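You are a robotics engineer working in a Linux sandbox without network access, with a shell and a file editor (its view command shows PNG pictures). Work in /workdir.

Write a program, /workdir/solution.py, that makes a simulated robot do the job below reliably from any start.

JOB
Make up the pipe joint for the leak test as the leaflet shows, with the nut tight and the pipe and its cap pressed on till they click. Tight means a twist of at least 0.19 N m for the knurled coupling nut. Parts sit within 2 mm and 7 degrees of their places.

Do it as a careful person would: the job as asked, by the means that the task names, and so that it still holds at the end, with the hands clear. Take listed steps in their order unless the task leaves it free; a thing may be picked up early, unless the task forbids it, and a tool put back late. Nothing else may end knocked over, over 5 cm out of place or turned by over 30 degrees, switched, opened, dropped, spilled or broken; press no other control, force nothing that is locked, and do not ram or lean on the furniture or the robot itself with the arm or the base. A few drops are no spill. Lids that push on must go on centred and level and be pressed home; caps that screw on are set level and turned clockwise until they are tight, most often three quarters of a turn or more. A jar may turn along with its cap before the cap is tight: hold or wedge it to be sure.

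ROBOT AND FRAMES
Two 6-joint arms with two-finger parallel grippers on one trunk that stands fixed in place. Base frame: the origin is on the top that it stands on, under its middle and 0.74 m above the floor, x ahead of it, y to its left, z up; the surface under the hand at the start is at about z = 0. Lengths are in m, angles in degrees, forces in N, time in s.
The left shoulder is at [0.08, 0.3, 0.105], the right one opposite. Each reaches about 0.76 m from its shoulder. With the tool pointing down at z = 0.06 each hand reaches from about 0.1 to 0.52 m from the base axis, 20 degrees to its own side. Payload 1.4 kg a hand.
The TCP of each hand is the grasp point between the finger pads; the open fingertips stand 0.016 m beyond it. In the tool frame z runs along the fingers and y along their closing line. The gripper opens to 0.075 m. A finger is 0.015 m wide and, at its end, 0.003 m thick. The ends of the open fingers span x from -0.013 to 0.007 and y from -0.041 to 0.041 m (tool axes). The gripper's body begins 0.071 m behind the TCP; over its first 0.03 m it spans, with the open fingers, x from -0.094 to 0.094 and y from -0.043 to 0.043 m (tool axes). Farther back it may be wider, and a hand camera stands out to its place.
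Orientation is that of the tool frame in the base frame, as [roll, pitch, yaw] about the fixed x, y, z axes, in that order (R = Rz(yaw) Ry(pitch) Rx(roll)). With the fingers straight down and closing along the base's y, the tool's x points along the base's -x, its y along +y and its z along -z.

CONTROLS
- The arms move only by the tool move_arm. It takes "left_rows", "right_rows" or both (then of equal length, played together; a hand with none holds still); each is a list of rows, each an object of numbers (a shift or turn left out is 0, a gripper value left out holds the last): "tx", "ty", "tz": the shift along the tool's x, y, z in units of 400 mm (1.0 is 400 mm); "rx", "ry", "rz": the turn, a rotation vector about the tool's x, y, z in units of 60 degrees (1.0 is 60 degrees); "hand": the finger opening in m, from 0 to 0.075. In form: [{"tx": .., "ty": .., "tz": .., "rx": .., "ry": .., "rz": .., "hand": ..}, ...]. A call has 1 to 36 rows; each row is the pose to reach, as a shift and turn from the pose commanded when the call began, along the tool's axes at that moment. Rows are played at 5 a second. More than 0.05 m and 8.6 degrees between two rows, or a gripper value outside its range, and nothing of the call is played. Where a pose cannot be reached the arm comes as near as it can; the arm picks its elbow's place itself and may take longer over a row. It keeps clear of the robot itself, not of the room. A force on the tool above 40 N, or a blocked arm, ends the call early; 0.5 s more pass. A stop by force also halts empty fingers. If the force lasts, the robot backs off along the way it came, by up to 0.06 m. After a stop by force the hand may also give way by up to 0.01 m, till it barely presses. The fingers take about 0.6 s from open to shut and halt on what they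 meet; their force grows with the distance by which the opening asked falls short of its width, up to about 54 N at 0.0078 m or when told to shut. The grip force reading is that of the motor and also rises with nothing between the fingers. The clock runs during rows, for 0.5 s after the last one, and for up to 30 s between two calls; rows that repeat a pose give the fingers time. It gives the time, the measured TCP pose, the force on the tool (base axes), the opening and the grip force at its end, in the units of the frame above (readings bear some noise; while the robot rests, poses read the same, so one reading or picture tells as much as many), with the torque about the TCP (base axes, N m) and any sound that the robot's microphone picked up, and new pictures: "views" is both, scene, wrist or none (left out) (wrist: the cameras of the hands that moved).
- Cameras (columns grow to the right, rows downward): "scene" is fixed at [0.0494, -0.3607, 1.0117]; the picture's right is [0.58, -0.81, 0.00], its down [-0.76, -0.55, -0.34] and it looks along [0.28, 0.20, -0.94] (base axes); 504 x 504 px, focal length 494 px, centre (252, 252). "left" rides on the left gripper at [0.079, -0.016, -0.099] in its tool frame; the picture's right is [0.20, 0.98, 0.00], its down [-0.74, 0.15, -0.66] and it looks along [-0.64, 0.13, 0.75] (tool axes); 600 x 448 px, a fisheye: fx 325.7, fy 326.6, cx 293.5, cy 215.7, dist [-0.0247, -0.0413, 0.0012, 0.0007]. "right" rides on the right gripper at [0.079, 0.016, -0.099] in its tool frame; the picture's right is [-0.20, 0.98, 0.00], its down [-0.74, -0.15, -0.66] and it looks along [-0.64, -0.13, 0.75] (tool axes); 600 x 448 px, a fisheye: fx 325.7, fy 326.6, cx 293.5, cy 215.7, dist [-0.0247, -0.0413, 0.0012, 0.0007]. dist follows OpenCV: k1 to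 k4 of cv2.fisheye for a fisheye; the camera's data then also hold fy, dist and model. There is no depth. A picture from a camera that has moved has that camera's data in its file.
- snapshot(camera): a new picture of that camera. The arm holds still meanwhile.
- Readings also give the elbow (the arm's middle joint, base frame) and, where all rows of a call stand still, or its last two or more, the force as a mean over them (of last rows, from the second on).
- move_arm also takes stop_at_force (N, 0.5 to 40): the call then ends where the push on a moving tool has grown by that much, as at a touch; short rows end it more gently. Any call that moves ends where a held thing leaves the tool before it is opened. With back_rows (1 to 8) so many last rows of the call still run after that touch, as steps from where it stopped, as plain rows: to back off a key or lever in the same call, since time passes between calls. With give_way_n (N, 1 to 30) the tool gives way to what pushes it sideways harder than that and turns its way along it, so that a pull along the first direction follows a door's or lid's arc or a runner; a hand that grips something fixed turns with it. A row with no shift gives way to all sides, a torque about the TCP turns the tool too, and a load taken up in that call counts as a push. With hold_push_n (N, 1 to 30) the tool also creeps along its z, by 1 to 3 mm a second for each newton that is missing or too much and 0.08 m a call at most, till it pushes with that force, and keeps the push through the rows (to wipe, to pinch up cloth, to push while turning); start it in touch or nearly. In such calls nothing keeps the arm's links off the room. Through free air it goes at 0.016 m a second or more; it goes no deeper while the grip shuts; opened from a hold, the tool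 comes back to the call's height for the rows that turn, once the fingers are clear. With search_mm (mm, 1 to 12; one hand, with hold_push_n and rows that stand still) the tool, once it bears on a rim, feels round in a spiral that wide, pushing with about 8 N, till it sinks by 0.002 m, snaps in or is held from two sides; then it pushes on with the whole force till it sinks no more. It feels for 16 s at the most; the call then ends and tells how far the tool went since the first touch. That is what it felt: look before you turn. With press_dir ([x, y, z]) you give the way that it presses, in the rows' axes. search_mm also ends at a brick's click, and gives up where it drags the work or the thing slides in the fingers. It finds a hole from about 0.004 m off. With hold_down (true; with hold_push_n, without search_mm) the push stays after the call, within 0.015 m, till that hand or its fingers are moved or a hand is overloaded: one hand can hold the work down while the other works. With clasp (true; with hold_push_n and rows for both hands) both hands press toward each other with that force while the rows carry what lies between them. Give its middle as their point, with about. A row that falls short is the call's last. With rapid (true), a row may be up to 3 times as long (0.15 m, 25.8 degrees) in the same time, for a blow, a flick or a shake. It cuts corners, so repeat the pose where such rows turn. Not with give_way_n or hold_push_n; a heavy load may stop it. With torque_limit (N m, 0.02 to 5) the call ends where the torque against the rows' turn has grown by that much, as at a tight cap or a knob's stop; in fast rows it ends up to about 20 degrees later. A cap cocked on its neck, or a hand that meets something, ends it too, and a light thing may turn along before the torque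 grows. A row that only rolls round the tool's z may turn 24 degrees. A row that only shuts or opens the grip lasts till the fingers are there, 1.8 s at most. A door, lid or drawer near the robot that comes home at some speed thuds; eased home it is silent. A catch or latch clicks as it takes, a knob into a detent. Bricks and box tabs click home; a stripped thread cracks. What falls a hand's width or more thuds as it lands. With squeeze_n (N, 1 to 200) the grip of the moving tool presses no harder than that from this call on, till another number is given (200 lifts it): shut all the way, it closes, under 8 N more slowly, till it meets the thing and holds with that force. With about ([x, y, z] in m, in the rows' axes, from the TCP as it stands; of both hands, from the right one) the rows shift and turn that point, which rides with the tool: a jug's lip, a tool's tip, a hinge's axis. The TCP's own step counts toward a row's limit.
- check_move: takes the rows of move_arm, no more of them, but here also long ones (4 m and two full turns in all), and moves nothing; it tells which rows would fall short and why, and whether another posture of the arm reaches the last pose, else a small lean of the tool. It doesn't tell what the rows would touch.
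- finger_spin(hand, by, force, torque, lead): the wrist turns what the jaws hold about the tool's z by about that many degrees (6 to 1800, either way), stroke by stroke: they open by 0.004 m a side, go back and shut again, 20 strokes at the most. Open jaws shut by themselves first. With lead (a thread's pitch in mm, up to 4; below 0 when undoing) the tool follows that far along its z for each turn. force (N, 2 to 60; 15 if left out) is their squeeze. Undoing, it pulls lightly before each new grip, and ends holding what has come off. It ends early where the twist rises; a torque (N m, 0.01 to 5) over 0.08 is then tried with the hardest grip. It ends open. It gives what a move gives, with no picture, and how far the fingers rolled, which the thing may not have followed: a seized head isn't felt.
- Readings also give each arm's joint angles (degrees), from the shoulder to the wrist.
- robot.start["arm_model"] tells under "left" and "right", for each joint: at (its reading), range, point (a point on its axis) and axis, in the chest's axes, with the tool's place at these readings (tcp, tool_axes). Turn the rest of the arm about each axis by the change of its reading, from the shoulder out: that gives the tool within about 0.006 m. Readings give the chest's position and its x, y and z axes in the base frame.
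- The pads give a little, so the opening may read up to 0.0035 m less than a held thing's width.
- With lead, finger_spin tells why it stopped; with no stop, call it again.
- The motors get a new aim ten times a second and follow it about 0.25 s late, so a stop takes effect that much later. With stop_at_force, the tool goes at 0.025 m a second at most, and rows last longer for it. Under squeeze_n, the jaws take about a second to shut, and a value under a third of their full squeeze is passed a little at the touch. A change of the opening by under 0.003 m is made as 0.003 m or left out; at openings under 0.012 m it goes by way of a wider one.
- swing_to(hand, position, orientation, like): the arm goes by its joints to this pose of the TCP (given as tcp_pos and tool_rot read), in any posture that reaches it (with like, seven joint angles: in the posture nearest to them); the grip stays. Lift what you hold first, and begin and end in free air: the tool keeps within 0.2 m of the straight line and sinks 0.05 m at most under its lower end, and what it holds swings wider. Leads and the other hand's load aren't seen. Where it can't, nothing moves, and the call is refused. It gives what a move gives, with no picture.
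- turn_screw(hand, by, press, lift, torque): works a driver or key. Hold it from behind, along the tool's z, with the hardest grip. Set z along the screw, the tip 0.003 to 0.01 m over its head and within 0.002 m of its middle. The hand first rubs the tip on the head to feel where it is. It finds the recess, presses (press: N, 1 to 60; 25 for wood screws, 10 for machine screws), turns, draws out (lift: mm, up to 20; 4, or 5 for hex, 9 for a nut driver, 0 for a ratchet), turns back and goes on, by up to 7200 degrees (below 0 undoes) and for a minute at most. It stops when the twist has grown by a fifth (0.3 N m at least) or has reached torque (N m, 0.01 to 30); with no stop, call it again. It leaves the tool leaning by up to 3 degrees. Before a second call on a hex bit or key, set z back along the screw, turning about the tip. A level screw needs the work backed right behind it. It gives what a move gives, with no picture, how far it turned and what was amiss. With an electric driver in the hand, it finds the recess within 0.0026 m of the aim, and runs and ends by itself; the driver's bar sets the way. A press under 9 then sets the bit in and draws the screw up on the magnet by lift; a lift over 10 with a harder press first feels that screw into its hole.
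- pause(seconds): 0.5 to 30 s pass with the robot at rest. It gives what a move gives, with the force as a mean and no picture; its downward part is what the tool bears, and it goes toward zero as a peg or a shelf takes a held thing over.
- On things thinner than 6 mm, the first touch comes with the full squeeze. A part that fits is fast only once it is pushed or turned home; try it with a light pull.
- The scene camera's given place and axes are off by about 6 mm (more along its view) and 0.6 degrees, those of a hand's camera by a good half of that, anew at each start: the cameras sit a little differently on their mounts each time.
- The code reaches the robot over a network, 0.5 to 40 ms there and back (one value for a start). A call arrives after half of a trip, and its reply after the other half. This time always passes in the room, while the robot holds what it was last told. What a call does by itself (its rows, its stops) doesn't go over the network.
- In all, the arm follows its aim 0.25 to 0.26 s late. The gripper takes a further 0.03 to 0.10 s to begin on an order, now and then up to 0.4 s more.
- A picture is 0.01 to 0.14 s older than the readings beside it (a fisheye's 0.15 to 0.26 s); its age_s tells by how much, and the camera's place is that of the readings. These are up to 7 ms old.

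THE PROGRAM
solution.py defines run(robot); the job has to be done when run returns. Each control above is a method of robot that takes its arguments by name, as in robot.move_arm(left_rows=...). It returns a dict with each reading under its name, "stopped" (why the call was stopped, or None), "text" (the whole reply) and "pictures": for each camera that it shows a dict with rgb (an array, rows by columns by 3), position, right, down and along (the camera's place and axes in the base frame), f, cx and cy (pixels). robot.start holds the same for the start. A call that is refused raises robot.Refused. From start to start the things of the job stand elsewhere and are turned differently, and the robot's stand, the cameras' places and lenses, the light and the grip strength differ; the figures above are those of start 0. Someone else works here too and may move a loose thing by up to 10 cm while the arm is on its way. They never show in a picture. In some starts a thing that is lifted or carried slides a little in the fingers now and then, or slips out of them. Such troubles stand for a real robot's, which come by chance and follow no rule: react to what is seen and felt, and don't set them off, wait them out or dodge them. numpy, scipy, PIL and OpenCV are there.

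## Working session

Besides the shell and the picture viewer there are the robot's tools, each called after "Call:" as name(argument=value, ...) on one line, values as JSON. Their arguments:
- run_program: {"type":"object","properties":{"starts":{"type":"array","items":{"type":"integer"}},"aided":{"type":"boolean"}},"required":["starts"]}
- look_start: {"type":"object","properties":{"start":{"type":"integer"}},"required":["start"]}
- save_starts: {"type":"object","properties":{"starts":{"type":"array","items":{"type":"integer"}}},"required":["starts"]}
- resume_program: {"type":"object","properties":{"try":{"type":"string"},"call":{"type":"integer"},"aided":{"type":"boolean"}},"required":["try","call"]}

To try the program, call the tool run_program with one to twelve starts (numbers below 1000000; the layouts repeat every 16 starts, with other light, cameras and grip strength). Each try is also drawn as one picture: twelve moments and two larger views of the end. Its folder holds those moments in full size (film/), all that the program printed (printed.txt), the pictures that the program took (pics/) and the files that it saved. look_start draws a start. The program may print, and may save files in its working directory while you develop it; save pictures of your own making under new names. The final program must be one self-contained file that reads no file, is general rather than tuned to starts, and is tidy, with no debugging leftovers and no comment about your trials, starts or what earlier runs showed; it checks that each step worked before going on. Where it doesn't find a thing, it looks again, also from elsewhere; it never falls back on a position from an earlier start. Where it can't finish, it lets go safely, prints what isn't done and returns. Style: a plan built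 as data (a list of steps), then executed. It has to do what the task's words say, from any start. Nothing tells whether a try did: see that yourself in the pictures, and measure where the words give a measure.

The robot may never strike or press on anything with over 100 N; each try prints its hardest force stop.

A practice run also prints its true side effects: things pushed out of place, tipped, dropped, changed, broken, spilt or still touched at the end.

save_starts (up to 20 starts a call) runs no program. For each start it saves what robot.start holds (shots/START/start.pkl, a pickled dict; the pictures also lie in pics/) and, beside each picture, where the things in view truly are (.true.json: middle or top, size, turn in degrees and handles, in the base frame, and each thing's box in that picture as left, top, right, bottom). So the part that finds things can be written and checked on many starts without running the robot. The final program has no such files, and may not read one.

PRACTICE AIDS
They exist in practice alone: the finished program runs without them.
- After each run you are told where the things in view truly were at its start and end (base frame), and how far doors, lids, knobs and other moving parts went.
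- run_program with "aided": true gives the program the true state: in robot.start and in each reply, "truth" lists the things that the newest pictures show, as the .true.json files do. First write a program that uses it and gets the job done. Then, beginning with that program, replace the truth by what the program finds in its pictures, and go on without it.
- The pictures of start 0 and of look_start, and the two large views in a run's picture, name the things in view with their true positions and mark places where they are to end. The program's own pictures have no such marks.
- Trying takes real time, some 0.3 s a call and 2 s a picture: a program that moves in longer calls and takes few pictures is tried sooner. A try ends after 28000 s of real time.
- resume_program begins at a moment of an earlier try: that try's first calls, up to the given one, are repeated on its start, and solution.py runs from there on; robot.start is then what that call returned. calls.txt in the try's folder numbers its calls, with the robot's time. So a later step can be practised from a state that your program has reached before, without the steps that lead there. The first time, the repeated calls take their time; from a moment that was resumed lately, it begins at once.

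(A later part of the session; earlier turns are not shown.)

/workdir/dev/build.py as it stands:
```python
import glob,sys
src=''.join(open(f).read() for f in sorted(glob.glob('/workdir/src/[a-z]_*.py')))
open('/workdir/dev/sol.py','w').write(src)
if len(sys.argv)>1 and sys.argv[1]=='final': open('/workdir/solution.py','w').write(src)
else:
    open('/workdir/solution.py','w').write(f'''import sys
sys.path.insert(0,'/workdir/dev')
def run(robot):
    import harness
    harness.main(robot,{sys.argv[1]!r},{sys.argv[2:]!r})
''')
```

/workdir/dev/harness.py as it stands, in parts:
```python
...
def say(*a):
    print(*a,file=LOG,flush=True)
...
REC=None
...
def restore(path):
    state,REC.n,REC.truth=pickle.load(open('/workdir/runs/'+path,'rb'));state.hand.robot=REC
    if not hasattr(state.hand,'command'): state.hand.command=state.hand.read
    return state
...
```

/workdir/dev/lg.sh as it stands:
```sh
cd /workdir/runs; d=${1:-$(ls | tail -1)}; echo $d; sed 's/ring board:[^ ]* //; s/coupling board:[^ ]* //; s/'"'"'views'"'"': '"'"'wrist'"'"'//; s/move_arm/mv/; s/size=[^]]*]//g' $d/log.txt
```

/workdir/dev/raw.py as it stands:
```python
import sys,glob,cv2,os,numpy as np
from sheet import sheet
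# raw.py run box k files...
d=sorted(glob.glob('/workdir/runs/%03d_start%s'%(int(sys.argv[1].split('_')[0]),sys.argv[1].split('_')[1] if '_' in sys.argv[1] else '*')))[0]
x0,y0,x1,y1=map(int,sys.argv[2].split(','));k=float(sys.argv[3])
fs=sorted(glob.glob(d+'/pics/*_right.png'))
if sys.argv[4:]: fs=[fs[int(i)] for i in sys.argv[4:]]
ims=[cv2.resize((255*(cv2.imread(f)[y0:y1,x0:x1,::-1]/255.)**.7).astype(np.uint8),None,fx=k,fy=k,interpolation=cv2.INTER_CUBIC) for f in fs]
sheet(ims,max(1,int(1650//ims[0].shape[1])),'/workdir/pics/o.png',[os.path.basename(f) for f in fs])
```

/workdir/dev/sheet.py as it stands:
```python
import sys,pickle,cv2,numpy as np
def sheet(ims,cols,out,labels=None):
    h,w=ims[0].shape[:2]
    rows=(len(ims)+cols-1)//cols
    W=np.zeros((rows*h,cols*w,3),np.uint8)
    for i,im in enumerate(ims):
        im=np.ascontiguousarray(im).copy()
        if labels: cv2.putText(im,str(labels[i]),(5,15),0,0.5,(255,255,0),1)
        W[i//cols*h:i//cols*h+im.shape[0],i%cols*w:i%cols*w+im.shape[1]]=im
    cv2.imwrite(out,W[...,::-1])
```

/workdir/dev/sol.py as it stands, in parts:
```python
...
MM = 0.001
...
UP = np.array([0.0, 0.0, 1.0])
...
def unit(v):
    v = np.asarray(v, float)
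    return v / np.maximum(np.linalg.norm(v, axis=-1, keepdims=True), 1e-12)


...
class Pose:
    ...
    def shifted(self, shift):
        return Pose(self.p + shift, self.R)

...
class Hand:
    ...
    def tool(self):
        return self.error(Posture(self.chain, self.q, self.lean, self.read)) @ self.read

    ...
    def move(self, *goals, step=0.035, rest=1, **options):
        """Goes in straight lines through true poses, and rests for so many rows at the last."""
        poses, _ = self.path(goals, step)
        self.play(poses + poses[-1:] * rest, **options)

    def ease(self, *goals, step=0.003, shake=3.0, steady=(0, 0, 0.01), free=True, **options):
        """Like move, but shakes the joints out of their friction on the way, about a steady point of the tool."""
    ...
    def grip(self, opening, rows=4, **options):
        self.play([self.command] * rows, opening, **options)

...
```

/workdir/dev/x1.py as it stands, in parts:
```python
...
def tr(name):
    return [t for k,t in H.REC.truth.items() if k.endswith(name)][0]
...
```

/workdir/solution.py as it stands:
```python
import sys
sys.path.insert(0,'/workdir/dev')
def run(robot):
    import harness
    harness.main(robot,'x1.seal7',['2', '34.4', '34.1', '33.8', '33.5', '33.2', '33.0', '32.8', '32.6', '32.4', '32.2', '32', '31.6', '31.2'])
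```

View /workdir/start0/pics/000_scene.png

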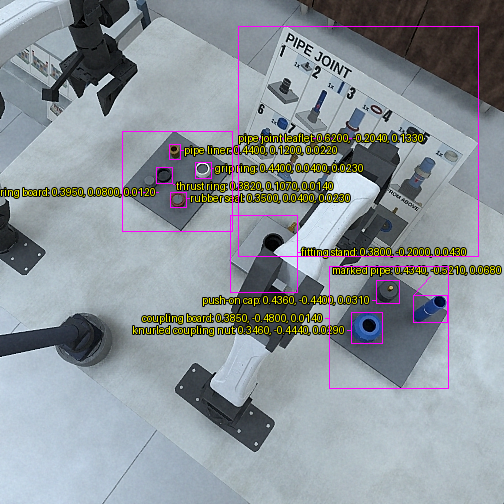

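```bash
cd /workdir; sh dev/lg.sh 016_start0 | cut -c1-260 | tail -50; sh dev/lg.sh 013_start0 | cut -c1-260; ls shots/0 shots/0/pics; cat shots/0/pics/*scene*.true.json | head -120
```

```text
RES 33.0 [o 32.7 f 0.0 z 23 t 0 xy 351 41] [o 32.7 f 0.2 z 23 t 0 xy 351 40] [o 32.7 f 0.1 z 23 t 0 xy 351 40] [o 39.5 f 0.1 z 23 t 0 xy 351 40]
#83 mv 9 {} hand 0.0400 t 205.6 [0.3483, 0.0382, 0.0306] F [0.7, 0.2, -0.2] T [-0.04, 0.01, 0.02] o 0.0395 0.1 
#84 mv 4 {} hand 0.0328 t 206.9 [0.3484, 0.0383, 0.0306] F [-1.0, -1.6, -0.5] T [-0.03, -0.01, -0.01] o 0.0327 0.0 
#85 mv 11 {}  t 209.7 [0.349, 0.0387, 0.038] F [-0.8, 0.5, -0.1] T [0.01, -0.01, -0.03] o 0.0327 0.1 
#86 mv 34 {}  t 217.0 [0.3493, 0.0386, 0.0403] F [0.5, 1.1, -0.4] T [0.0, -0.01, 0.02] o 0.0327 0.1 
#87 mv 12 {}  t 219.9 [0.3493, 0.0395, 0.0315] F [-0.6, -0.5, -0.9] T [0.02, 0.02, -0.06] o 0.0327 0.1 
#88 mv 4 {} hand 0.0400 t 221.5 [0.3494, 0.0395, 0.0316] F [-0.1, -0.7, 0.3] T [0.0, 0.01, -0.04] o 0.0395 0.0 
RES 32.8 [o 32.7 f 0.0 z 23 t 0 xy 351 40] [o 32.7 f 0.1 z 23 t 0 xy 351 40] [o 32.7 f 0.1 z 23 t 0 xy 351 39] [o 39.5 f 0.0 z 23 t 0 xy 351 40]
#89 mv 9 {} hand 0.0400 t 223.8 [0.3482, 0.0382, 0.0293] F [-1.1, -0.9, -0.2] T [-0.01, 0.02, 0.02] o 0.0395 0.1 
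#90 mv 4 {} hand 0.0326 t 225.3 [0.3489, 0.0382, 0.0302] F [-0.3, -1.5, -1.0] T [-0.04, -0.01, -0.03] o 0.0327 0.2 
#91 mv 12 {}  t 228.3 [0.3495, 0.039, 0.0403] F [-0.3, -0.5, -0.2] T [0.01, 0.0, -0.01] o 0.0327 0.0 
#92 mv 30 {}  t 234.8 [0.3495, 0.0395, 0.0419] F [1.5, 1.0, -0.5] T [-0.01, 0.03, 0.0] o 0.0327 0.2 
#93 mv 12 {}  t 237.8 [0.3488, 0.0386, 0.0322] F [1.5, -0.5, 0.3] T [-0.03, 0.02, 0.01] o 0.0327 0.1 
#94 mv 4 {} hand 0.0400 t 239.3 [0.3489, 0.0384, 0.0321] F [-0.2, 0.8, 0.1] T [-0.02, -0.04, 0.03] o 0.0395 0.0 
RES 32.6 [o 32.7 f 0.2 z 23 t 0 xy 351 40] [o 32.7 f 0.0 z 23 t 0 xy 351 40] [o 32.7 f 0.2 z 23 t 0 xy 351 41] [o 39.5 f 0.0 z 23 t 0 xy 351 40]
#95 mv 9 {} hand 0.0400 t 241.7 [0.3496, 0.0381, 0.0307] F [-0.4, 0.2, 0.8] T [0.0, 0.01, 0.0] o 0.0395 0.0 
#96 mv 4 {} hand 0.0324 t 243.0 [0.3496, 0.0381, 0.0306] F [-0.4, 0.3, -0.2] T [-0.03, 0.02, 0.01] o 0.0327 0.1 
#97 mv 11 {}  t 245.7 [0.3492, 0.038, 0.0385] F [-0.5, -1.1, -0.5] T [0.03, -0.01, -0.01] o 0.0327 0.2 
#98 mv 33 {}  t 252.9 [0.3484, 0.0386, 0.0394] F [0.4, 0.3, -0.3] T [0.01, 0.02, 0.0] o 0.0327 0.1 
#99 mv 11 {}  t 255.6 [0.3493, 0.0394, 0.0301] F [1.1, 0.7, 0.2] T [-0.03, -0.01, 0.01] o 0.0327 0.1 
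#100 mv 4 {} hand 0.0400 t 257.2 [0.3492, 0.0392, 0.0301] F [-0.6, 0.5, 0.4] T [0.01, -0.03, 0.01] o 0.0395 0.1 
RES 32.4 [o 32.7 f 0.1 z 23 t 0 xy 352 39] [o 32.7 f 0.2 z 23 t 0 xy 351 40] [o 32.7 f 0.1 z 23 t 0 xy 351 40] [o 39.5 f 0.1 z 23 t 0 xy 351 40]
#101 mv 9 {} hand 0.0400 t 259.5 [0.3487, 0.0383, 0.0301] F [0.5, -0.3, -0.6] T [0.0, -0.01, -0.03] o 0.0395 0.1 
#102 mv 4 {} hand 0.0322 t 261.0 [0.3491, 0.0384, 0.0306] F [-0.4, -0.2, -0.6] T [0.01, -0.01, -0.02] o 0.0327 0.1 
#103 mv 12 {}  t 264.0 [0.3492, 0.0386, 0.0393] F [-0.2, -1.3, 0.3] T [-0.01, -0.02, -0.02] o 0.0327 0.0 
#104 mv 32 {}  t 270.9 [0.3498, 0.0396, 0.0422] F [-0.7, -0.3, -1.5] T [0.0, 0.01, -0.01] o 0.0327 0.1 
#105 mv 12 {}  t 273.9 [0.3482, 0.0379, 0.0302] F [0.7, 1.5, 0.6] T [-0.02, 0.02, 0.01] o 0.0327 0.0 
#106 mv 4 {} hand 0.0400 t 275.4 [0.3482, 0.0377, 0.0302] F [-1.2, -0.5, -0.1] T [0.03, -0.01, 0.0] o 0.0395 0.1 
RES 32.2 [o 32.7 f 0.1 z 23 t 0 xy 351 40] [o 32.7 f 0.0 z 23 t 0 xy 351 40] [o 32.7 f 0.1 z 23 t 0 xy 351 40] [o 39.5 f 0.1 z 23 t 0 xy 351 40]
#107 mv 9 {} hand 0.0400 t 277.8 [0.3486, 0.0398, 0.0306] F [0.2, 0.4, 0.3] T [0.02, -0.01, -0.01] o 0.0395 0.1 
#108 mv 4 {} hand 0.0320 t 279.1 [0.3489, 0.0394, 0.0305] F [-0.1, 0.9, 0.0] T [0.0, 0.01, -0.03] o 0.0323 4.0 
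#109 mv 12 {}  t 280.4 [0.3488, 0.0375, 0.0384] F [-0.6, -0.4, 0.3] T [-0.05, -0.04, -0.01] o 0.0319 2.0 stopped in row 5 (right hand): the held thing left the tool; the commanded pose is now the measured one
#110 mv 34 {}  t 287.7 [0.3488, 0.0382, 0.0405] F [0.4, 0.1, 1.3] T [-0.02, 0.01, 0.01] o 0.0323 4.1 
#111 mv 11 {}  t 290.5 [0.3491, 0.0387, 0.0386] F [-0.7, -0.7, 3.1] T [-0.03, -0.01, 0.0] o 0.0323 3.3 
#112 mv 4 {} hand 0.0400 t 292.0 [0.3492, 0.0385, 0.0386] F [-0.1, -0.3, 0.3] T [-0.04, 0.05, 0.04] o 0.0403 0.1 
RES 32 [o 32.3 f 4.0 z 23 t 0 xy 351 40] [o 31.9 f 2.0 z 29 t 0 xy 350 39 LEFT] [o 32.3 f 4.1 z 23 t 3 xy 351 39] [o 40.3 f 0.1 z 23 t 0 xy 351 40]
#113 mv 10 {} hand 0.0400 t 294.6 [0.3495, 0.0393, 0.0277] F [0.4, -0.8, 0.8] T [-0.01, -0.02, 0.04] o 0.0403 0.0 
#114 mv 4 {} hand 0.0316 t 296.5 [0.3495, 0.0392, 0.0277] F [0.8, 0.1, 0.2] T [-0.06, -0.01, -0.02] o 0.0323 5.5 
#115 mv 12 {}  t 298.1 [0.3484, 0.0369, 0.0314] F [-0.5, 0.1, -0.1] T [-0.02, 0.01, -0.03] o 0.0319 4.4 stopped in row 4 (right hand): the held thing left the tool; the commanded pose is now the measured one
#116 mv 36 {}  t 300.7 [0.3489, 0.0371, 0.0349] F [-0.4, 0.2, -0.2] T [0.02, -0.02, -0.01] o 0.0319 3.0 stopped in row 9 (right hand): the held thing left the tool; the commanded pose is now the measured one
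#117 mv 10 {}  t 303.3 [0.3496, 0.0376, 0.0336] F [-0.6, -0.8, 1.2] T [-0.01, 0.02, 0.02] o 0.0323 5.1 
#118 mv 4 {} hand 0.0400 t 304.6 [0.3496, 0.0376, 0.0336] F [-0.2, 0.2, 0.4] T [-0.02, 0.02, 0.01] o 0.0403 0.0 
RES 31.6 [o 32.3 f 5.5 z 23 t 0 xy 351 40] [o 31.9 f 4.4 z 24 t 1 xy 350 38 LEFT] [o 31.9 f 3.0 z 24 t 3 xy 351 38 LEFT] [o 40.3 f 0.0 z 23 t 0 xy 351 39]
#119 mv 9 {} hand 0.0400 t 307.0 [0.3488, 0.0384, 0.0297] F [0.4, -0.7, 0.8] T [0.0, -0.01, -0.01] o 0.0403 0.1 
#120 mv 4 {} hand 0.0312 t 308.5 [0.349, 0.0385, 0.0298] F [-0.7, -1.4, -0.1] T [0.01, 0.02, -0.01] o 0.0323 5.1 
#121 mv 12 {}  t 311.4 [0.3497, 0.0384, 0.0374] F [0.3, -0.1, 0.7] T [-0.02, -0.02, -0.01] o 0.0315 1.5 
#122 mv 34 {}  t 318.8 [0.3496, 0.0379, 0.0404] F [0.3, -0.1, 0.3] T [-0.01, 0.02, -0.01] o 0.0323 5.2 
#123 mv 12 {}  t 321.8 [0.3499, 0.0382, 0.0399] F [-0.8, -1.0, 3.1] T [-0.11, 0.03, -0.02] o 0.0323 4.8 
#124 mv 4 {} hand 0.0400 t 323.3 [0.35, 0.0384, 0.0399] F [-0.1, -0.1, 2.1] T [-0.08, 0.08, 0.01] o 0.0403 0.2 
RES 31.2 [o 32.3 f 5.1 z 23 t 0 xy 351 39] [o 31.5 f 1.5 z 27 t 0 xy 351 40] [o 32.3 f 5.2 z 23 t 0 xy 352 39] [o 40.3 f 0.2 z 23 t 0 xy 352 39]
013_start0
#47 mv 9 {}  t 98.3 [0.3489, 0.0391, 0.0316] F [-0.4, -0.8, -0.2] T [0.01, 0.03, 0.0] o 0.0498 0.1 
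#48 mv 4 {} hand 0.0380 t 99.8 [0.3492, 0.04, 0.0328] F [0.0, -0.3, 0.3] T [-0.01, -0.01, 0.03] o 0.0376 0.1 
#49 mv 4 {'squeeze_n': 200.0, } hand 0.0330 t 101.4 [0.3494, 0.0398, 0.0329] F [-0.1, -0.8, 0.5] T [0.02, -0.02, 0.01] o 0.0327 1.1 
seal c=[351.  39.  23.] tilt=0 z=[20. 25.] 
#50 mv 13 {}  t 104.5 [0.3497, 0.0394, 0.0451] F [-1.3, -0.4, -0.3] T [0.03, 0.0, -0.04] o 0.0327 0.5 
seal c=[351.  39.  30.] tilt=1 z=[27. 33.] 
#51 mv 10 {}  t 107.1 [0.3498, 0.0395, 0.0452] F [-1.2, -1.7, -0.5] T [0.0, 0.0, 0.0] o 0.0327 0.6 
seal c=[351.  39.  30.] tilt=1 z=[27. 33.] 
#52 mv 10 {}  t 109.6 [0.3498, 0.0395, 0.0452] F [-0.2, -1.2, -0.7] T [0.0, 0.0, 0.02] o 0.0327 0.1 
seal c=[351.  39.  30.] tilt=1 z=[27. 33.] 
#53 mv 10 {}  t 112.1 [0.3499, 0.0396, 0.0453] F [-1.2, -0.6, -0.3] T [0.03, 0.02, -0.01] o 0.0327 0.6 
seal c=[351.  40.  30.] tilt=1 z=[27. 33.] 
#54 mv 10 {}  t 114.7 [0.3499, 0.0396, 0.0454] F [-2.1, -0.6, -1.0] T [0.02, 0.0, 0.01] o 0.0327 0.6 
seal c=[351.  40.  30.] tilt=1 z=[28. 33.] 
#55 mv 10 {}  t 117.2 [0.35, 0.0397, 0.0455] F [-0.4, -0.1, -0.4] T [0.01, -0.02, 0.0] o 0.0327 0.8 
seal c=[351.  40.  30.] tilt=1 z=[28. 33.] 
#56 mv 10 {}  t 119.8 [0.35, 0.0397, 0.0455] F [-0.3, -0.9, -0.2] T [-0.01, -0.03, 0.01] o 0.0327 0.8 
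seal c=[351.  40.  31.] tilt=1 z=[28. 33.] 
shots/0:
pics
start.pkl

shots/0/pics:
000_left.json
000_left.png
000_left.true.json
000_right.json
000_right.png
000_right.true.json
000_scene.json
000_scene.png
000_scene.true.json
{"time_s": 0.0, "things": [{"name": "fitting stand", "centre": [0.38, -0.2, 0.043], "size": [0.13, 0.156, 0.085], "yaw": -90.0, "tilt": 0, "foot_top_z": [0.0, 0.085], "box": [230, 215, 297, 292]}, {"name": "rubber seal", "centre": [0.35, 0.04, 0.023], "size": [0.034, 0.034, 0.005], "yaw": -90.0, "tilt": 0, "foot_top_z": [0.02, 0.025], "box": [170, 192, 186, 207]}, {"name": "thrust ring", "centre": [0.382, 0.107, 0.014], "size": [0.034, 0.034, 0.012], "yaw": 161.0, "tilt": 0, "foot_top_z": [0.008, 0.02], "box": [156, 167, 172, 183]}, {"name": "grip ring", "centre": [0.44, 0.04, 0.023], "size": [0.035, 0.035, 0.013], "yaw": -90.0, "tilt": 0, "foot_top_z": [0.016, 0.029], "box": [195, 162, 211, 178]}, {"name": "pipe liner", "centre": [0.44, 0.12, 0.022], "size": [0.025, 0.025, 0.027], "yaw": -90.0, "tilt": 0, "foot_top_z": [0.008, 0.035], "box": [169, 144, 180, 159]}, {"name": "marked pipe", "centre": [0.434, -0.521, 0.068], "size": [0.025, 0.025, 0.12], "yaw": -91.0, "tilt": 0, "foot_top_z": [0.008, 0.128], "box": [413, 295, 447, 322]}, {"name": "knurled coupling nut", "centre": [0.346, -0.444, 0.029], "size": [0.054, 0.054, 0.042], "yaw": -91.0, "tilt": 0, "foot_top_z": [0.008, 0.05], "box": [351, 312, 382, 343]}, {"name": "push-on cap", "centre": [0.436, -0.44, 0.031], "size": [0.039, 0.039, 0.046], "yaw": -91.0, "tilt": 0, "foot_top_z": [0.008, 0.054], "box": [376, 280, 399, 303]}, {"name": "coupling board", "centre": [0.385, -0.48, 0.014], "size": [0.17, 0.19, 0.028], "yaw": -91.0, "tilt": 0, "foot_top_z": [0.0, 0.028], "box": [329, 266, 448, 388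]}, {"name": "pipe joint leaflet", "centre": [0.62, -0.204, 0.133], "size": [0.42, 0.193, 0.265], "yaw": -92.0, "tilt": 0, "foot_top_z": [0.0, 0.265], "box": [238, 26, 478, 256]}, {"name": "ring board", "centre": [0.395, 0.08, 0.012], "size": [0.17, 0.19, 0.024], "yaw": -90.0, "tilt": 0, "foot_top_z": [0.0, 0.024], "box": [122, 131, 232, 231]}]}
```

```bash
cd /workdir; for r in 008 009 010 012 014 015; do sh dev/lg.sh ${r}_start0 | grep -v "look\|err" | sed 's/ T \[[^]]*\]//' | cut -c1-220 | head -34; done
```

```text
008_start0
#40 mv 14 {}  t 79.5 [0.3549, 0.0388, 0.0705] F [0.6, 1.3, 0.9] o 0.0745 0.1 
#41 mv 5 {}  t 81.3 [0.3454, 0.038, 0.0331] F [-0.1, 0.2, 1.1] o 0.0745 0.1 
#42 mv 2 {}  t 82.5 [0.3452, 0.0377, 0.0286] F [-0.9, -1.7, 0.1] o 0.0745 0.1 
#43 mv 2 {}  t 83.8 [0.3481, 0.041, 0.0305] F [-0.1, 1.2, 0.1] o 0.0745 0.1 
#44 mv 2 {}  t 85.0 [0.3482, 0.0406, 0.0341] F [1.4, 0.8, -0.4] o 0.0745 0.1 
#45 mv 2 {}  t 86.2 [0.3474, 0.0389, 0.0336] F [1.1, 0.7, -0.5] o 0.0745 0.1 
== checkpoint seal_around call 45
#46 mv 4 {} hand 0.0400 t 87.7 [0.3476, 0.0385, 0.0335] F [1.0, 1.2, 0.3] o 0.0395 0.1 
#47 mv 4 {} hand 0.0360 t 89.3 [0.3474, 0.0387, 0.0335] F [0.5, 1.2, 0.5] o 0.0357 0.0 
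seal c=[350.  40.  23.] tilt=0 z=[20. 25.] 
#48 mv 4 {} hand 0.0330 t 91.0 [0.3474, 0.0385, 0.0335] F [0.3, 1.5, 0.7] o 0.0331 1.6 
seal c=[350.  40.  23.] tilt=0 z=[20. 25.] 
#49 mv 4 {} hand 0.0300 t 92.8 [0.3472, 0.0386, 0.0335] F [0.3, 1.4, 0.8] o 0.0323 12.9 
seal c=[350.  40.  23.] tilt=0 z=[20. 25.] 
== checkpoint seal_grip call 49
#50 mv 7 {}  t 94.6 [0.3469, 0.0366, 0.0458] F [0.2, -0.5, -0.3] o 0.03 0.1 stopped in row 4 (right hand): the held thing left the tool; the commanded pose is now the measured one
seal c=[349.  39.  23.] tilt=0 z=[20. 25.]  [363.75  42.15  25.25] [-0.35 -0.   -0.94]
#51 mv 12 {}  t 97.8 [0.3613, -0.1997, 0.1987] F [1.3, 0.4, 1.9] o 0.03 0.1 
#52 mv 2 {}  t 99.0 [0.3643, -0.203, 0.1812] F [4.0, 2.1, 3.3] o 0.03 0.1 
#53 mv 2 {}  t 100.3 [0.366, -0.204, 0.18] F [2.8, 1.9, 3.0] o 0.03 0.0 
#54 mv 2 {}  t 101.5 [0.3658, -0.2033, 0.1799] F [1.6, 0.7, 0.8] o 0.03 0.1 
#55 mv 2 {}  t 102.7 [0.365, -0.2018, 0.182] F [-1.7, -0.6, -0.7] o 0.03 0.1 
#56 mv 2 {}  t 104.0 [0.3645, -0.2001, 0.1823] F [0.5, -0.2, 0.3] o 0.03 0.1 
seal c=[349.  39.  23.] tilt=0 z=[20. 25.]  pipe c=[ 367. -200.  100.] tilt=0 z=[ 40. 160.] 
== checkpoint seal_over call 56
#57 mv 4 {}  t 105.4 [0.3646, -0.2005, 0.1757] F [0.5, 0.0, 2.1] o 0.03 0.1 
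    [ -0.34   0.17 120.54] seal c=[349.  39.  23.] tilt=0 z=[20. 25.] 
#58 mv 4 {}  t 107.0 [0.3652, -0.2, 0.1683] F [1.1, 0.7, 0.2] o 0.03 0.1 
    [  0.27   0.85 113.12] seal c=[349.  39.  23.] tilt=0 z=[20. 25.] 
#59 mv 4 {}  t 108.7 [0.3653, -0.2005, 0.1606] F [1.5, 0.1, 0.5] o 0.03 0.0 
    [  0.27   0.81 105.26] seal c=[349.  39.  23.] tilt=0 z=[20. 25.] 
#60 mv 7 {}  t 110.9 [0.365, -0.201, 0.1452] F [1.5, 0.6, -0.2] o 0.03 0.0 
    [ 0.33  0.18 90.03] seal c=[349.  39.  23.] tilt=0 z=[20. 25.] 
009_start0
#46 mv 2 {} hand 0.0420 t 87.4 [0.3469, 0.0376, 0.0318] F [0.9, 2.1, 0.2] o 0.0414 0.1 
#47 mv 10 {'squeeze_n': 2, } hand 0.0000 t 90.9 [0.3466, 0.0376, 0.032] F [0.7, -0.6, -0.5] o 0.0327 6.0 
#48 mv 7 {}  t 93.6 [0.3463, 0.0384, 0.054] F [0.6, -0.1, 0.1] o 0.0091 0.1 stopped in row 7 (right hand): the held thing left the tool; the commanded pose is now the measured one
seal c=[346.  43.  22.] tilt=158 z=[11. 34.] 
#49 pause  {'seconds': 3}  t 97.4 [0.3469, 0.038, 0.0535] F [-0.7, 0.4, 0.2] o 0.0 41.5 
#50 snapshot  {'camera': 'right'}  t None None F None T None o None None taken
seal c=[346.  43.  22.] tilt=158 z=[11. 33.] 
#51 mv 7 {}  t 99.6 [0.3478, 0.0386, 0.0433] F [1.8, 1.9, 7.4] o 0.0 41.4 
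#52 mv 4 {} hand 0.0420 t 101.6 [0.3483, 0.0391, 0.0443] F [-0.3, -1.1, 0.2] o 0.0414 0.1 
seal c=[350.  39.  23.] tilt=180 z=[20. 25.] 
#53 mv 2 {} hand 0.0420 t 102.5 [0.347, 0.0402, 0.0276] F [3.1, 3.0, 4.7] o 0.0414 0.1 
#54 mv 10 {'squeeze_n': 4, } hand 0.0000 t 105.9 [0.3472, 0.0406, 0.0274] F [1.7, 0.9, 3.1] o 0.0331 3.8 
#55 mv 7 {}  t 108.2 [0.3453, 0.0361, 0.0353] F [1.9, 3.4, 0.5] o 0.0312 27.3 
seal c=[347.  37.  25.] tilt=173 z=[19. 31.] 
#56 pause  {'seconds': 3}  t 112.0 [0.3458, 0.0389, 0.0397] F [0.3, 0.3, -0.1] o 0.0232 6.7 
#57 snapshot  {'camera': 'right'}  t None None F None T None o None None taken
seal c=[303.   4.   9.] tilt=155 z=[-3. 21.] 
#58 mv 3 {}  t 113.4 [0.3459, 0.0384, 0.0393] F [0.2, 0.8, 3.9] o 0.0232 7.0 
#59 mv 4 {} hand 0.0420 t 115.3 [0.346, 0.0381, 0.0395] F [1.4, -0.1, 0.3] o 0.0422 0.1 
seal c=[303.   4.   9.] tilt=154 z=[-4. 21.] 
#60 mv 2 {} hand 0.0420 t 116.3 [0.3462, 0.0399, 0.0284] F [0.0, 0.3, 0.1] o 0.0422 0.1 
#61 mv 10 {'squeeze_n': 8, } hand 0.0000 t 119.9 [0.3468, 0.0405, 0.0274] F [-0.6, -1.0, -0.3] o 0.0296 6.5 
#62 mv 7 {}  t 122.1 [0.3448, 0.0359, 0.0379] F [2.2, 3.2, -2.3] o 0.0296 6.1 
seal c=[297.  -2.  15.] tilt=114 z=[-7. 38.] 
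#63 pause  {'seconds': 3}  t 125.9 [0.3441, 0.0366, 0.0379] F [-0.9, -0.8, -1.9] o 0.0296 6.6 
#64 snapshot  {'camera': 'right'}  t None None F None T None o None None taken
seal c=[300.  -2.  16.] tilt=108 z=[-7. 39.] 
#65 mv 3 {}  t 127.3 [0.3461, 0.0384, 0.0333] F [1.4, 1.2, -1.6] o 0.0296 6.2 
#66 mv 4 {} hand 0.0420 t 128.8 [0.348, 0.0406, 0.0363] F [0.2, 0.9, -0.3] o 0.0414 0.1 
seal c=[304.   1.  13.] tilt=130 z=[-6. 33.] 
#67 mv 2 {} hand 0.0420 t 129.8 [0.349, 0.041, 0.0366] F [-2.6, -4.0, -0.5] o 0.0414 0.1 
#68 mv 10 {'squeeze_n': 16, } hand 0.0000 t 133.4 [0.3496, 0.0416, 0.0372] F [-1.2, 0.9, 0.3] o 0.0293 14.6 
#69 mv 6 {}  t 135.4 [0.3453, 0.0367, 0.0458] F [-0.8, 0.2, -3.2] o 0.0293 13.8 
010_start0
Traceback (most recent call last):
  File "/workdir/dev/harness.py", line 57, in main
    getattr(importlib.import_module(name),fn or 'run')(REC,*args)
    ~~~~~~~~~~~~~~~~~~~~~~~~~~~~~~~~~~~~~~~~~~~~~~~~~~^^^^^^^^^^^
  File "/workdir/dev/x1.py", line 123, in settle_test
    st,L=t5.calls(('006_start0',28),('007_start0',39))
         ~~~~~~~~^^^^^^^^^^^^^^^^^^^^^^^^^^^^^^^^^^^^^
  File "/workdir/dev/t5.py", line 5, in calls
    s,l=pickle.load(open(f'../runs/{r}/log.pkl','rb'));start=start or s
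                    ~~~~^^^^^^^^^^^^^^^^^^^^^^^^^^^^^
FileNotFoundError: [Errno 2] No such file or directory: '../runs/006_start0/log.pkl'

012_start0
#40 mv 14 {}  t 79.5 [0.356, 0.0389, 0.0677] F [-0.7, 0.3, 0.4] o 0.0745 0.1 
#41 mv 10 {} hand 0.0500 t 82.2 [0.3516, 0.0416, 0.0456] F [0.3, 1.0, 0.7] o 0.0498 0.1 
#42 mv 13 {}  t 85.6 [0.3502, 0.0395, 0.0317] F [-0.9, -1.2, -0.1] o 0.0498 0.1 
#43 mv 9 {}  t 88.1 [0.35, 0.0394, 0.0316] F [-0.8, -1.1, 0.3] o 0.0498 0.0 
#44 mv 9 {}  t 90.6 [0.3497, 0.0404, 0.0311] F [-0.4, -0.8, 0.1] o 0.0498 0.0 
#45 mv 9 {}  t 93.2 [0.3492, 0.0397, 0.0293] F [-1.1, -1.0, 0.3] o 0.0498 0.0 
#46 mv 9 {}  t 95.7 [0.3489, 0.0388, 0.0301] F [-0.9, -0.9, -0.3] o 0.0498 0.1 
== checkpoint seal_around call 46
#47 mv 4 {'squeeze_n': 200, } hand 0.0000 t 97.2 [0.3494, 0.0396, 0.0315] F [0.0, 0.5, 0.3] o 0.0319 53.8 
seal c=[351.  40.  24.] tilt=0 z=[21. 26.] 
== checkpoint seal_grip call 47
#48 mv 11 {}  t 100.2 [0.3494, 0.0399, 0.0327] F [-3.0, -2.2, -0.7] o 0.0315 53.7 
seal c=[350.  41.  24.] tilt=5 z=[19. 28.]  [364.97  43.91  20.85] [-0.31 -0.   -0.95]
#49 mv 11 {}  t 103.1 [0.3482, 0.0402, 0.0361] F [2.2, 1.1, -0.2] o 0.0289 53.7 
seal c=[346.  39.  37.] tilt=136 z=[20. 53.]  [364.51  43.45  24.27] [-0.31 -0.   -0.95]
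#50 mv 18 {}  t 107.4 [0.3448, 0.0348, 0.0481] F [-1.3, -0.5, -2.4] o 0.0289 53.7 
seal c=[342.  34.  49.] tilt=137 z=[31. 66.]  [359.41  38.69  34.63] [-0.31 -0.   -0.95]
#51 mv 12 {}  t 110.6 [0.3793, -0.1887, 0.1964] F [3.2, 3.5, 2.2] o 0.0285 53.6 heard: thud, thud
#52 mv 13 {}  t 114.0 [0.3858, -0.1913, 0.1883] F [3.9, 1.8, 0.9] o 0.0285 53.4 
#53 mv 14 {}  t 117.6 [0.3866, -0.1915, 0.1855] F [4.5, 2.7, 1.6] o 0.0285 53.3 
#54 mv 14 {}  t 121.2 [0.3862, -0.1917, 0.1851] F [6.7, 4.0, 3.4] o 0.0285 54.4 
#55 mv 13 {}  t 124.5 [0.3859, -0.1921, 0.1852] F [7.1, 4.5, 4.3] o 0.0285 54.0 
#56 mv 13 {}  t 127.9 [0.3855, -0.1924, 0.1847] F [8.2, 4.9, 4.6] o 0.0285 54.1 
seal c=[ 586.  570. -614.] tilt=0 z=[-617. -612.]  pipe c=[ 367. -200.  100.] tilt=0 z=[ 40. 160.] 
== checkpoint seal_over call 56
#57 mv 18 {}  t 132.1 [0.3852, -0.1934, 0.1828] F [8.6, 5.7, 8.0] o 0.0285 54.0 
    [ 26.67  12.46 138.  ] seal c=[ 586.  570. -614.] tilt=0 z=[-617. -612.] 
#58 mv 11 {}  t 135.0 [0.3858, -0.1939, 0.1817] F [10.6, 6.4, 10.2] o 0.0285 53.6 
    [ 27.52  11.77 137.28] seal c=[ 586.  570. -614.] tilt=0 z=[-617. -612.] 
#59 mv 13 {}  t 138.4 [0.3871, -0.1943, 0.1788] F [9.8, 4.7, 12.2] o 0.0285 54.0 
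    [ 29.04  11.35 135.24] seal c=[ 586.  570. -614.] tilt=0 z=[-617. -612.] 
#60 mv 17 {}  t 142.6 [0.3889, -0.1968, 0.1716] F [8.5, 5.1, 13.9] o 0.0285 53.6 
    [ 28.     7.22 125.98] seal c=[ 586.  570. -614.] tilt=0 z=[-617. -612.] 
014_start0
#47 mv 9 {}  t 98.3 [0.3498, 0.0397, 0.0309] F [0.5, 0.3, 0.2] o 0.0498 0.1 
#48 mv 4 {} hand 0.0380 t 99.6 [0.3494, 0.04, 0.0309] F [0.7, 1.1, 0.6] o 0.0376 0.1 
#49 mv 12 {'squeeze_n': 1, } hand 0.0000 t 102.9 [0.3492, 0.0401, 0.0309] F [-3.2, -3.9, 0.7] o 0.0323 5.6 
seal c=[351.  40.  23.] tilt=0 z=[20. 25.] 
#50 mv 10 {}  t 106.3 [0.3506, 0.039, 0.0311] F [-1.7, -1.1, -0.1] o 0.0323 5.4 
seal c=[351.  40.  23.] tilt=0 z=[20. 25.] 
#51 mv 13 {}  t 110.8 [0.3508, 0.0383, 0.044] F [-2.9, -2.9, -0.9] o 0.0 22.9 stopped in row 13 (right hand): the held thing left the tool; the commanded pose is now the measured one
seal c=[351.  40.  23.] tilt=0 z=[20. 25.] 
#52 mv 15 {'squeeze_n': 1, } hand 0.0000 t 114.4 [0.3505, 0.0386, 0.0441] F [0.5, 0.2, -0.5] o 0.0 23.3 
seal c=[351.  40.  23.] tilt=0 z=[20. 25.] 
015_start0
#47 mv 9 {}  t 98.3 [0.349, 0.0393, 0.0301] F [-0.5, -0.9, -0.1] o 0.0498 0.1 
#48 mv 4 {} hand 0.0380 t 99.8 [0.3491, 0.0392, 0.0302] F [-0.2, -0.1, -0.1] o 0.0376 0.1 
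#49 mv 4 {} hand 0.0322 t 101.0 [0.3493, 0.0393, 0.0305] F [-1.2, -1.5, -0.7] o 0.0319 51.6 stopped in row 3 (right hand): the held thing left the tool; the commanded pose is now the measured one
seal c=[351.  40.  23.] tilt=0 z=[20. 25.] 
#50 mv 1 {}  t 101.7 [0.3492, 0.039, 0.0307] F [0.3, 0.5, -0.6] o 0.0319 51.9 
seal c=[351.  39.  23.] tilt=0 z=[20. 25.] 
#51 mv 1 {}  t 102.5 [0.3493, 0.0392, 0.0315] F [-1.7, -1.8, -0.6] o 0.0319 51.9 
seal c=[351.  40.  24.] tilt=0 z=[21. 27.] 
#52 mv 1 {}  t 103.7 [0.3492, 0.0394, 0.0334] F [-2.5, -3.3, -0.9] o 0.0319 0.8 
seal c=[350.  40.  23.] tilt=0 z=[21. 26.] 
#53 mv 1 {}  t 104.5 [0.3487, 0.0392, 0.0336] F [-0.2, -0.8, 0.1] o 0.0323 2.8 
seal c=[350.  39.  23.] tilt=0 z=[21. 26.] 
#54 mv 1 {}  t 105.3 [0.3488, 0.0394, 0.0357] F [1.7, 1.4, 0.1] o 0.0319 0.0 stopped in row 1 (right hand): the held thing left the tool; the commanded pose is now the measured one
seal c=[350.  40.  23.] tilt=0 z=[20. 25.] 
```

```bash
cd /workdir/dev; ls ../runs/016_start0/pics | wc -l; ls ../runs/016_start0/pics | grep right.png | tail -16 | tr '\n' ' '; python raw.py 16 215,150,365,300 3.6 -5 -4 -3 -2 -1 -15
```

```text
106
138_right.png 139_right.png 140_right.png 143_right.png 145_right.png 146_right.png 147_right.png 150_right.png 152_right.png 153_right.png 154_right.png 157_right.png 159_right.png 160_right.png 161_right.png 164_right.png 
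```

View /workdir/pics/o.png

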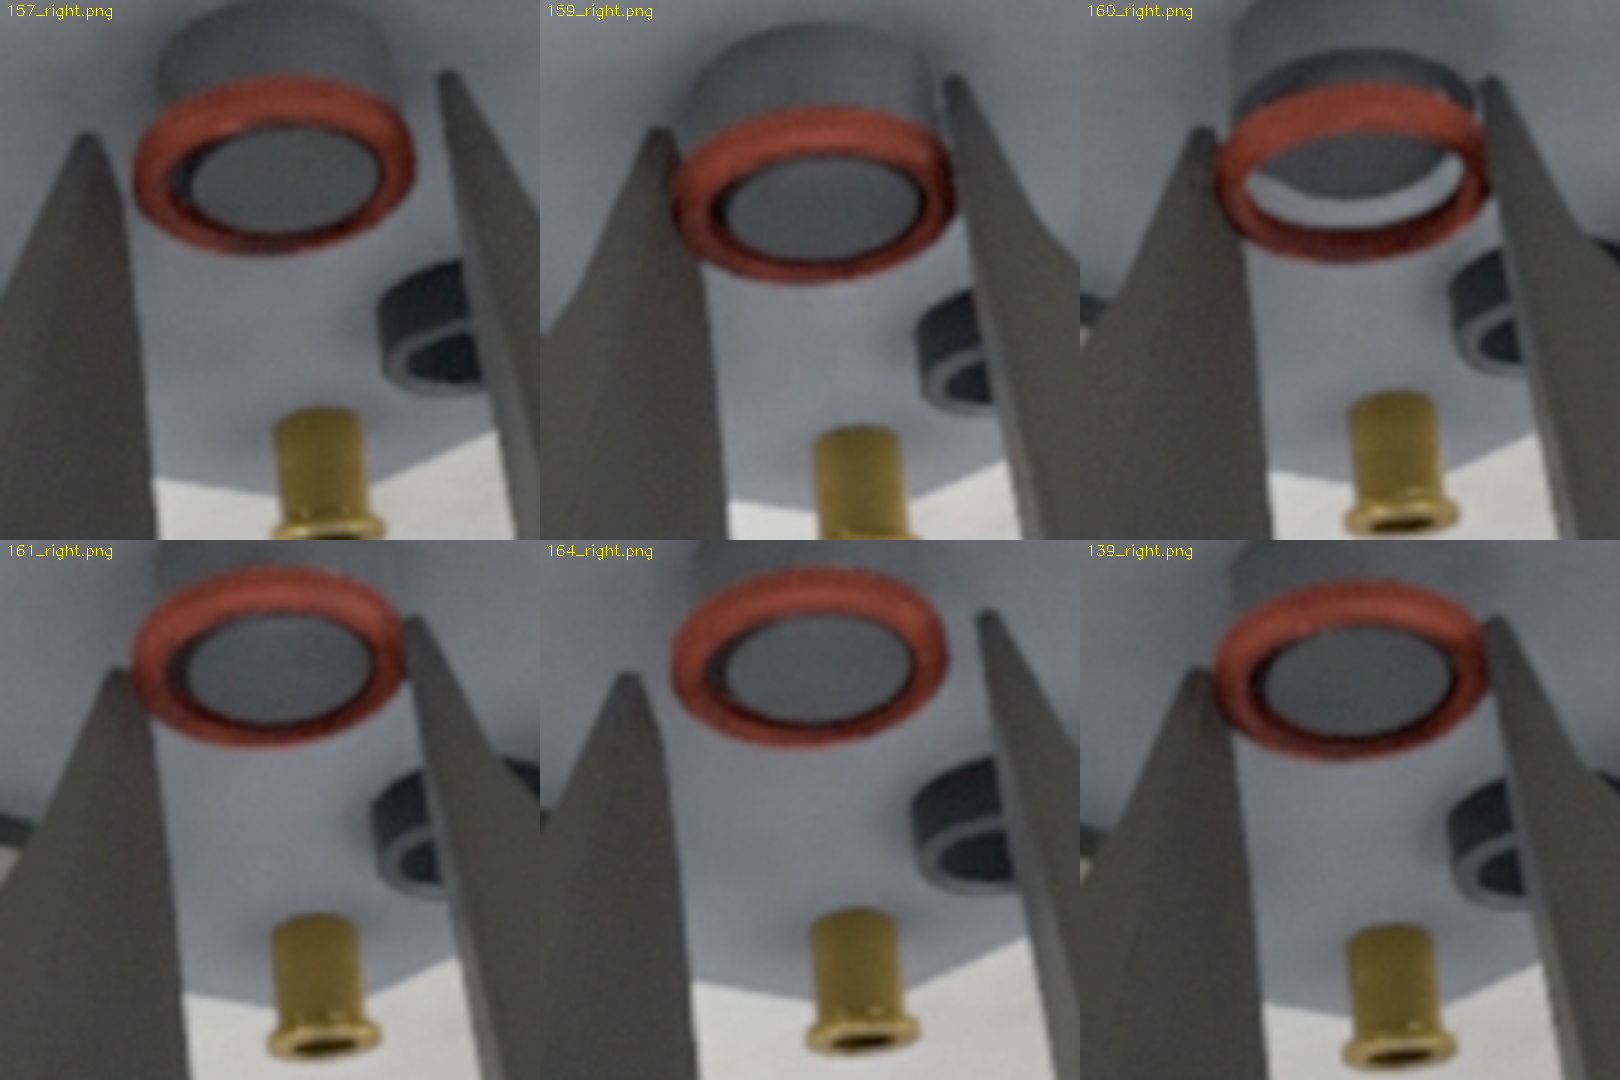

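```bash
cd /workdir/dev; cat > x2.py <<'EOF'
from x1 import *
def st(hand):
    t=tr('seal');return '[o %.1f f %.1f dz %.0f z %.0f t %d xy %.0f %.0f%s]'%(hand.opening*1e3,H.REC.log[-1][3]['right_gripper_force'],hand.tool.p[2]*1e3-t['centre'][2]*1e3,t['centre'][2]*1e3,t['tilt'],t['centre'][0]*1e3,t['centre'][1]*1e3,' LEFT' if hand.stopped else '')
def scan(robot,*trials):
    s=restore('012_start0/cp_seal_around.pkl');hand,sc=s.hand,s.scene
    G0=hand.tool
    for tr_ in trials:
        dz,dx,o,step,shake=map(float,tr_.split(','))
        G=G0.shifted(dz*MM*UP+dx*MM*unit(G0.R[:,0]*[1,1,0]))
        hand.ease(G,opening=0.040);out=[]
        hand.grip(o*MM,views='wrist');out.append(st(hand))
        T=G.shifted(0.013*UP)
        if shake: hand.ease(T,step=step*MM,shake=shake,views='wrist')
        else: hand.move(T,step=step*MM,views='wrist')
        out.append(st(hand))
        hand.grip(None,rows=20,views='wrist');out.append(st(hand))
        hand.ease(T,shake=3,views='wrist');out.append(st(hand))
        c=np.array(tr('seal')['centre'])
        if c[2]>0.025:
            hand.ease(hand.tool.shifted(np.array([.3505,.040,.0245])-c),step=0.003,shake=2,views='wrist');out.append(st(hand))
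        hand.grip(0.040,views='wrist');out.append(st(hand))
        say('RES',tr_,*out);print(tr_,*out)
        if tr('seal')['tilt'] not in (0,180) or abs(tr('seal')['centre'][2]-.023)>.001: break
EOF
python build.py x2.scan -4,0,31.8,3,2 -4,0,31.8,13,0 -4,0,31,3,2 -4,0,31,13,0 -4,3,31.5,13,0 -4,-3,31.5,13,0 -4,0,30.3,13,0
```

```text
(no output)
```

Call:
resume_program(try="012_start0", call=46, aided=true)

```text
start 0: the program ran to its end; ended at 192 s after 42 calls; force stops 0; side effects: none; picture: runs/017_start0/film.png
truly, at the start (base frame, m): fitting stand middle [0.38, -0.2, 0.043], turned -90.0 degrees; rubber seal middle [0.35, 0.04, 0.023], turned -90.0 degrees; thrust ring middle [0.382, 0.107, 0.014], turned 161.0 degrees; grip ring middle [0.44, 0.04, 0.023], turned -90.0 degrees; pipe liner middle [0.44, 0.12, 0.022], turned -90.0 degrees; marked pipe middle [0.434, -0.521, 0.068], turned -91.0 degrees; knurled coupling nut middle [0.346, -0.444, 0.029], turned -91.0 degrees; push-on cap middle [0.436, -0.44, 0.031], turned -91.0 degrees; coupling board middle [0.385, -0.48, 0.014], turned -91.0 degrees; pipe joint leaflet middle [0.62, -0.204, 0.133], turned -92.0 degrees; ring board middle [0.395, 0.08, 0.012], turned -90.0 degrees
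truly, at the end (base frame, m): fitting stand middle [0.38, -0.2, 0.043], turned -90.0 degrees; rubber seal middle [0.349, 0.036, 0.023], turned -83.0 degrees; thrust ring middle [0.381, 0.104, 0.014], turned 161.0 degrees; grip ring middle [0.438, 0.038, 0.023], turned -90.0 degrees; pipe liner middle [0.438, 0.118, 0.022], turned -90.0 degrees; marked pipe middle [0.367, -0.2, 0.1], turned -45.0 degrees; knurled coupling nut middle [0.346, -0.444, 0.029], turned -91.0 degrees; push-on cap middle [0.436, -0.44, 0.031], turned -91.0 degrees; ring board middle [0.394, 0.077, 0.012], turned -90.0 degrees; pipe joint leaflet middle [0.62, -0.204, 0.133], turned -92.0 degrees
-4,0,31.8,3,2 [o 32.7 f 5.8 dz 5 z 23 t 0 xy 351 40] [o 31.9 f 3.0 dz 9 z 24 t 0 xy 349 39 LEFT] [o 32.7 f 5.3 dz 9 z 24 t 0 xy 349 39] [o 31.9 f 2.5 dz 12 z 25 t 4 xy 350 39 LEFT] [o 40.3 f 0.0 dz 14 z 23 t 0 xy 350 39]
-4,0,31.8,13,0 [o 31.5 f 51.3 dz 5 z 23 t 0 xy 351 39 LEFT] [o 32.3 f 0.5 dz 12 z 23 t 0 xy 349 37] [o 32.7 f 5.9 dz 14 z 23 t 0 xy 349 38] [o 32.7 f 5.2 dz 16 z 24 t 0 xy 349 38] [o 39.5 f 0.1 dz 17 z 23 t 0 xy 349 38]
-4,0,31,3,2 [o 32.7 f 9.9 dz 5 z 23 t 1 xy 349 38] [o 31.9 f 6.8 dz 9 z 24 t 1 xy 348 37 LEFT] [o 32.3 f 8.5 dz 9 z 24 t 1 xy 348 37] [o 31.5 f 3.9 dz 11 z 25 t 3 xy 348 36 LEFT] [o 40.7 f 0.0 dz 13 z 23 t 0 xy 348 37]
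-4,0,31,13,0 [o 32.3 f 6.3 dz 6 z 23 t 0 xy 348 37] [o 31.2 f 0.3 dz 8 z 28 t 4 xy 348 36 LEFT] [o 31.2 f 0.1 dz 8 z 28 t 4 xy 348 36] [o 31.9 f 5.4 dz 14 z 24 t 4 xy 348 36] [o 40.3 f 0.1 dz 16 z 23 t 0 xy 348 37]
-4,3,31.5,13,0 [o 32.7 f 7.2 dz 5 z 23 t 0 xy 349 37] [o 31.2 f 0.3 dz 12 z 24 t 2 xy 349 37 LEFT] [o 32.3 f 7.1 dz 12 z 24 t 2 xy 349 37] [o 31.9 f 4.9 dz 16 z 24 t 3 xy 348 37 LEFT] [o 40.3 f 0.1 dz 17 z 23 t 0 xy 348 37]
-4,-3,31.5,13,0 [o 32.7 f 8.4 dz 6 z 23 t 0 xy 350 37] [o 31.2 f 0.7 dz 9 z 25 t 2 xy 348 35 LEFT] [o 32.7 f 7.7 dz 9 z 24 t 3 xy 348 35] [o 32.3 f 5.8 dz 12 z 24 t 7 xy 349 36 LEFT] [o 40.3 f 0.0 dz 13 z 23 t 0 xy 349 36]
-4,0,30.3,13,0 [o 32.7 f 11.4 dz 5 z 23 t 1 xy 349 36] [o 30.4 f 0.4 dz 9 z 27 t 2 xy 348 35 LEFT] [o 32.3 f 10.3 dz 11 z 24 t 4 xy 348 35] [o 31.9 f 8.9 dz 13 z 25 t 6 xy 349 36 LEFT] [o 39.9 f 0.1 dz 15 z 23 t 0 xy 349 36]
```

```bash
cd /workdir/dev; ls ../runs/017_start0/pics | grep right.png | tr '\n' ' '; python raw.py 17 215,150,365,300 3.6 15 16 17 30 31 32; sh lg.sh | sed 's/ T \[[^]]*\]//' | cut -c1-200 | sed -n '22,28p;43,49p'
```

```text
067_right.png 070_right.png 071_right.png 072_right.png 074_right.png 075_right.png 078_right.png 079_right.png 080_right.png 082_right.png 083_right.png 086_right.png 087_right.png 088_right.png 090_right.png 091_right.png 093_right.png 095_right.png 096_right.png 097_right.png 099_right.png 101_right.png 102_right.png 103_right.png 105_right.png 106_right.png 108_right.png 109_right.png 111_right.png 112_right.png 113_right.png 116_right.png 117_right.png 118_right.png 119_right.png 120_right.png RES -4,0,31,3,2 [o 32.7 f 9.9 dz 5 z 23 t 1 xy 349 38] [o 31.9 f 6.8 dz 9 z 24 t 1 xy 348 37 LEFT] [o 32.3 f 8.5 dz 9 z 24 t 1 xy 348 37] [o 31.5 f 3.9 dz 11 z 25 t 3 xy 348 36 LEFT]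 [o 40.7 f 0.0 dz 
#65 mv 12 {} hand 0.0400 t 140.7 [0.3491, 0.039, 0.0277] F [1.4, 0.5, 0.8] o 0.0407 0.1 
#66 mv 4 {} hand 0.0310 t 142.0 [0.3495, 0.039, 0.0277] F [-0.4, 0.3, 0.1] o 0.0323 6.3 
#67 mv 2 {}  t 142.9 [0.3486, 0.0384, 0.0358] F [-2.2, -2.0, -0.8] o 0.0312 0.3 stopped in row 2 (right hand): the held thing left the tool; the commanded pose is now the measured one
#68 mv 20 {}  t 147.4 [0.3485, 0.0384, 0.0358] F [0.0, -0.2, -0.5] o 0.0312 0.1 
#69 mv 10 {}  t 150.0 [0.3485, 0.0377, 0.0381] F [0.0, -0.9, -0.6] o 0.0319 5.4 
#70 mv 4 {} hand 0.0400 t 151.5 [0.3487, 0.0382, 0.0389] F [-0.9, -1.1, -0.7] o 0.0403 0.1 
RES -4,-3,31.5,13,0 [o 32.7 f 8.4 dz 6 z 23 t 0 xy 350 37] [o 31.2 f 0.7 dz 9 z 25 t 2 xy 348 35 LEFT] [o 32.7 f 7.7 dz 9 z 24 t 3 xy 348 35] [o 32.3 f 5.8 dz 12 z 24 t 7 xy 349 36 LEFT] [o 40.3 f 0.0
#83 mv 12 {} hand 0.0400 t 181.3 [0.3497, 0.0386, 0.0275] F [0.0, -0.2, 1.2] o 0.0403 0.1 
#84 mv 4 {} hand 0.0303 t 183.3 [0.3498, 0.0385, 0.0275] F [0.4, -0.4, 0.9] o 0.0327 11.4 
#85 mv 2 {}  t 184.2 [0.3483, 0.0374, 0.0353] F [-1.6, -1.3, -2.1] o 0.0304 0.4 stopped in row 2 (right hand): the held thing left the tool; the commanded pose is now the measured one
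#86 mv 20 {}  t 188.7 [0.3483, 0.0374, 0.035] F [0.3, 0.3, -0.6] o 0.0323 10.3 
#87 mv 10 {}  t 190.5 [0.3491, 0.0382, 0.0379] F [-0.4, 1.0, 0.3] o 0.0319 8.9 stopped in row 4 (right hand): the held thing left the tool; the commanded pose is now the measured one
#88 mv 4 {} hand 0.0400 t 192.1 [0.3491, 0.0383, 0.038] F [0.1, 0.3, 0.2] o 0.0399 0.1 
```

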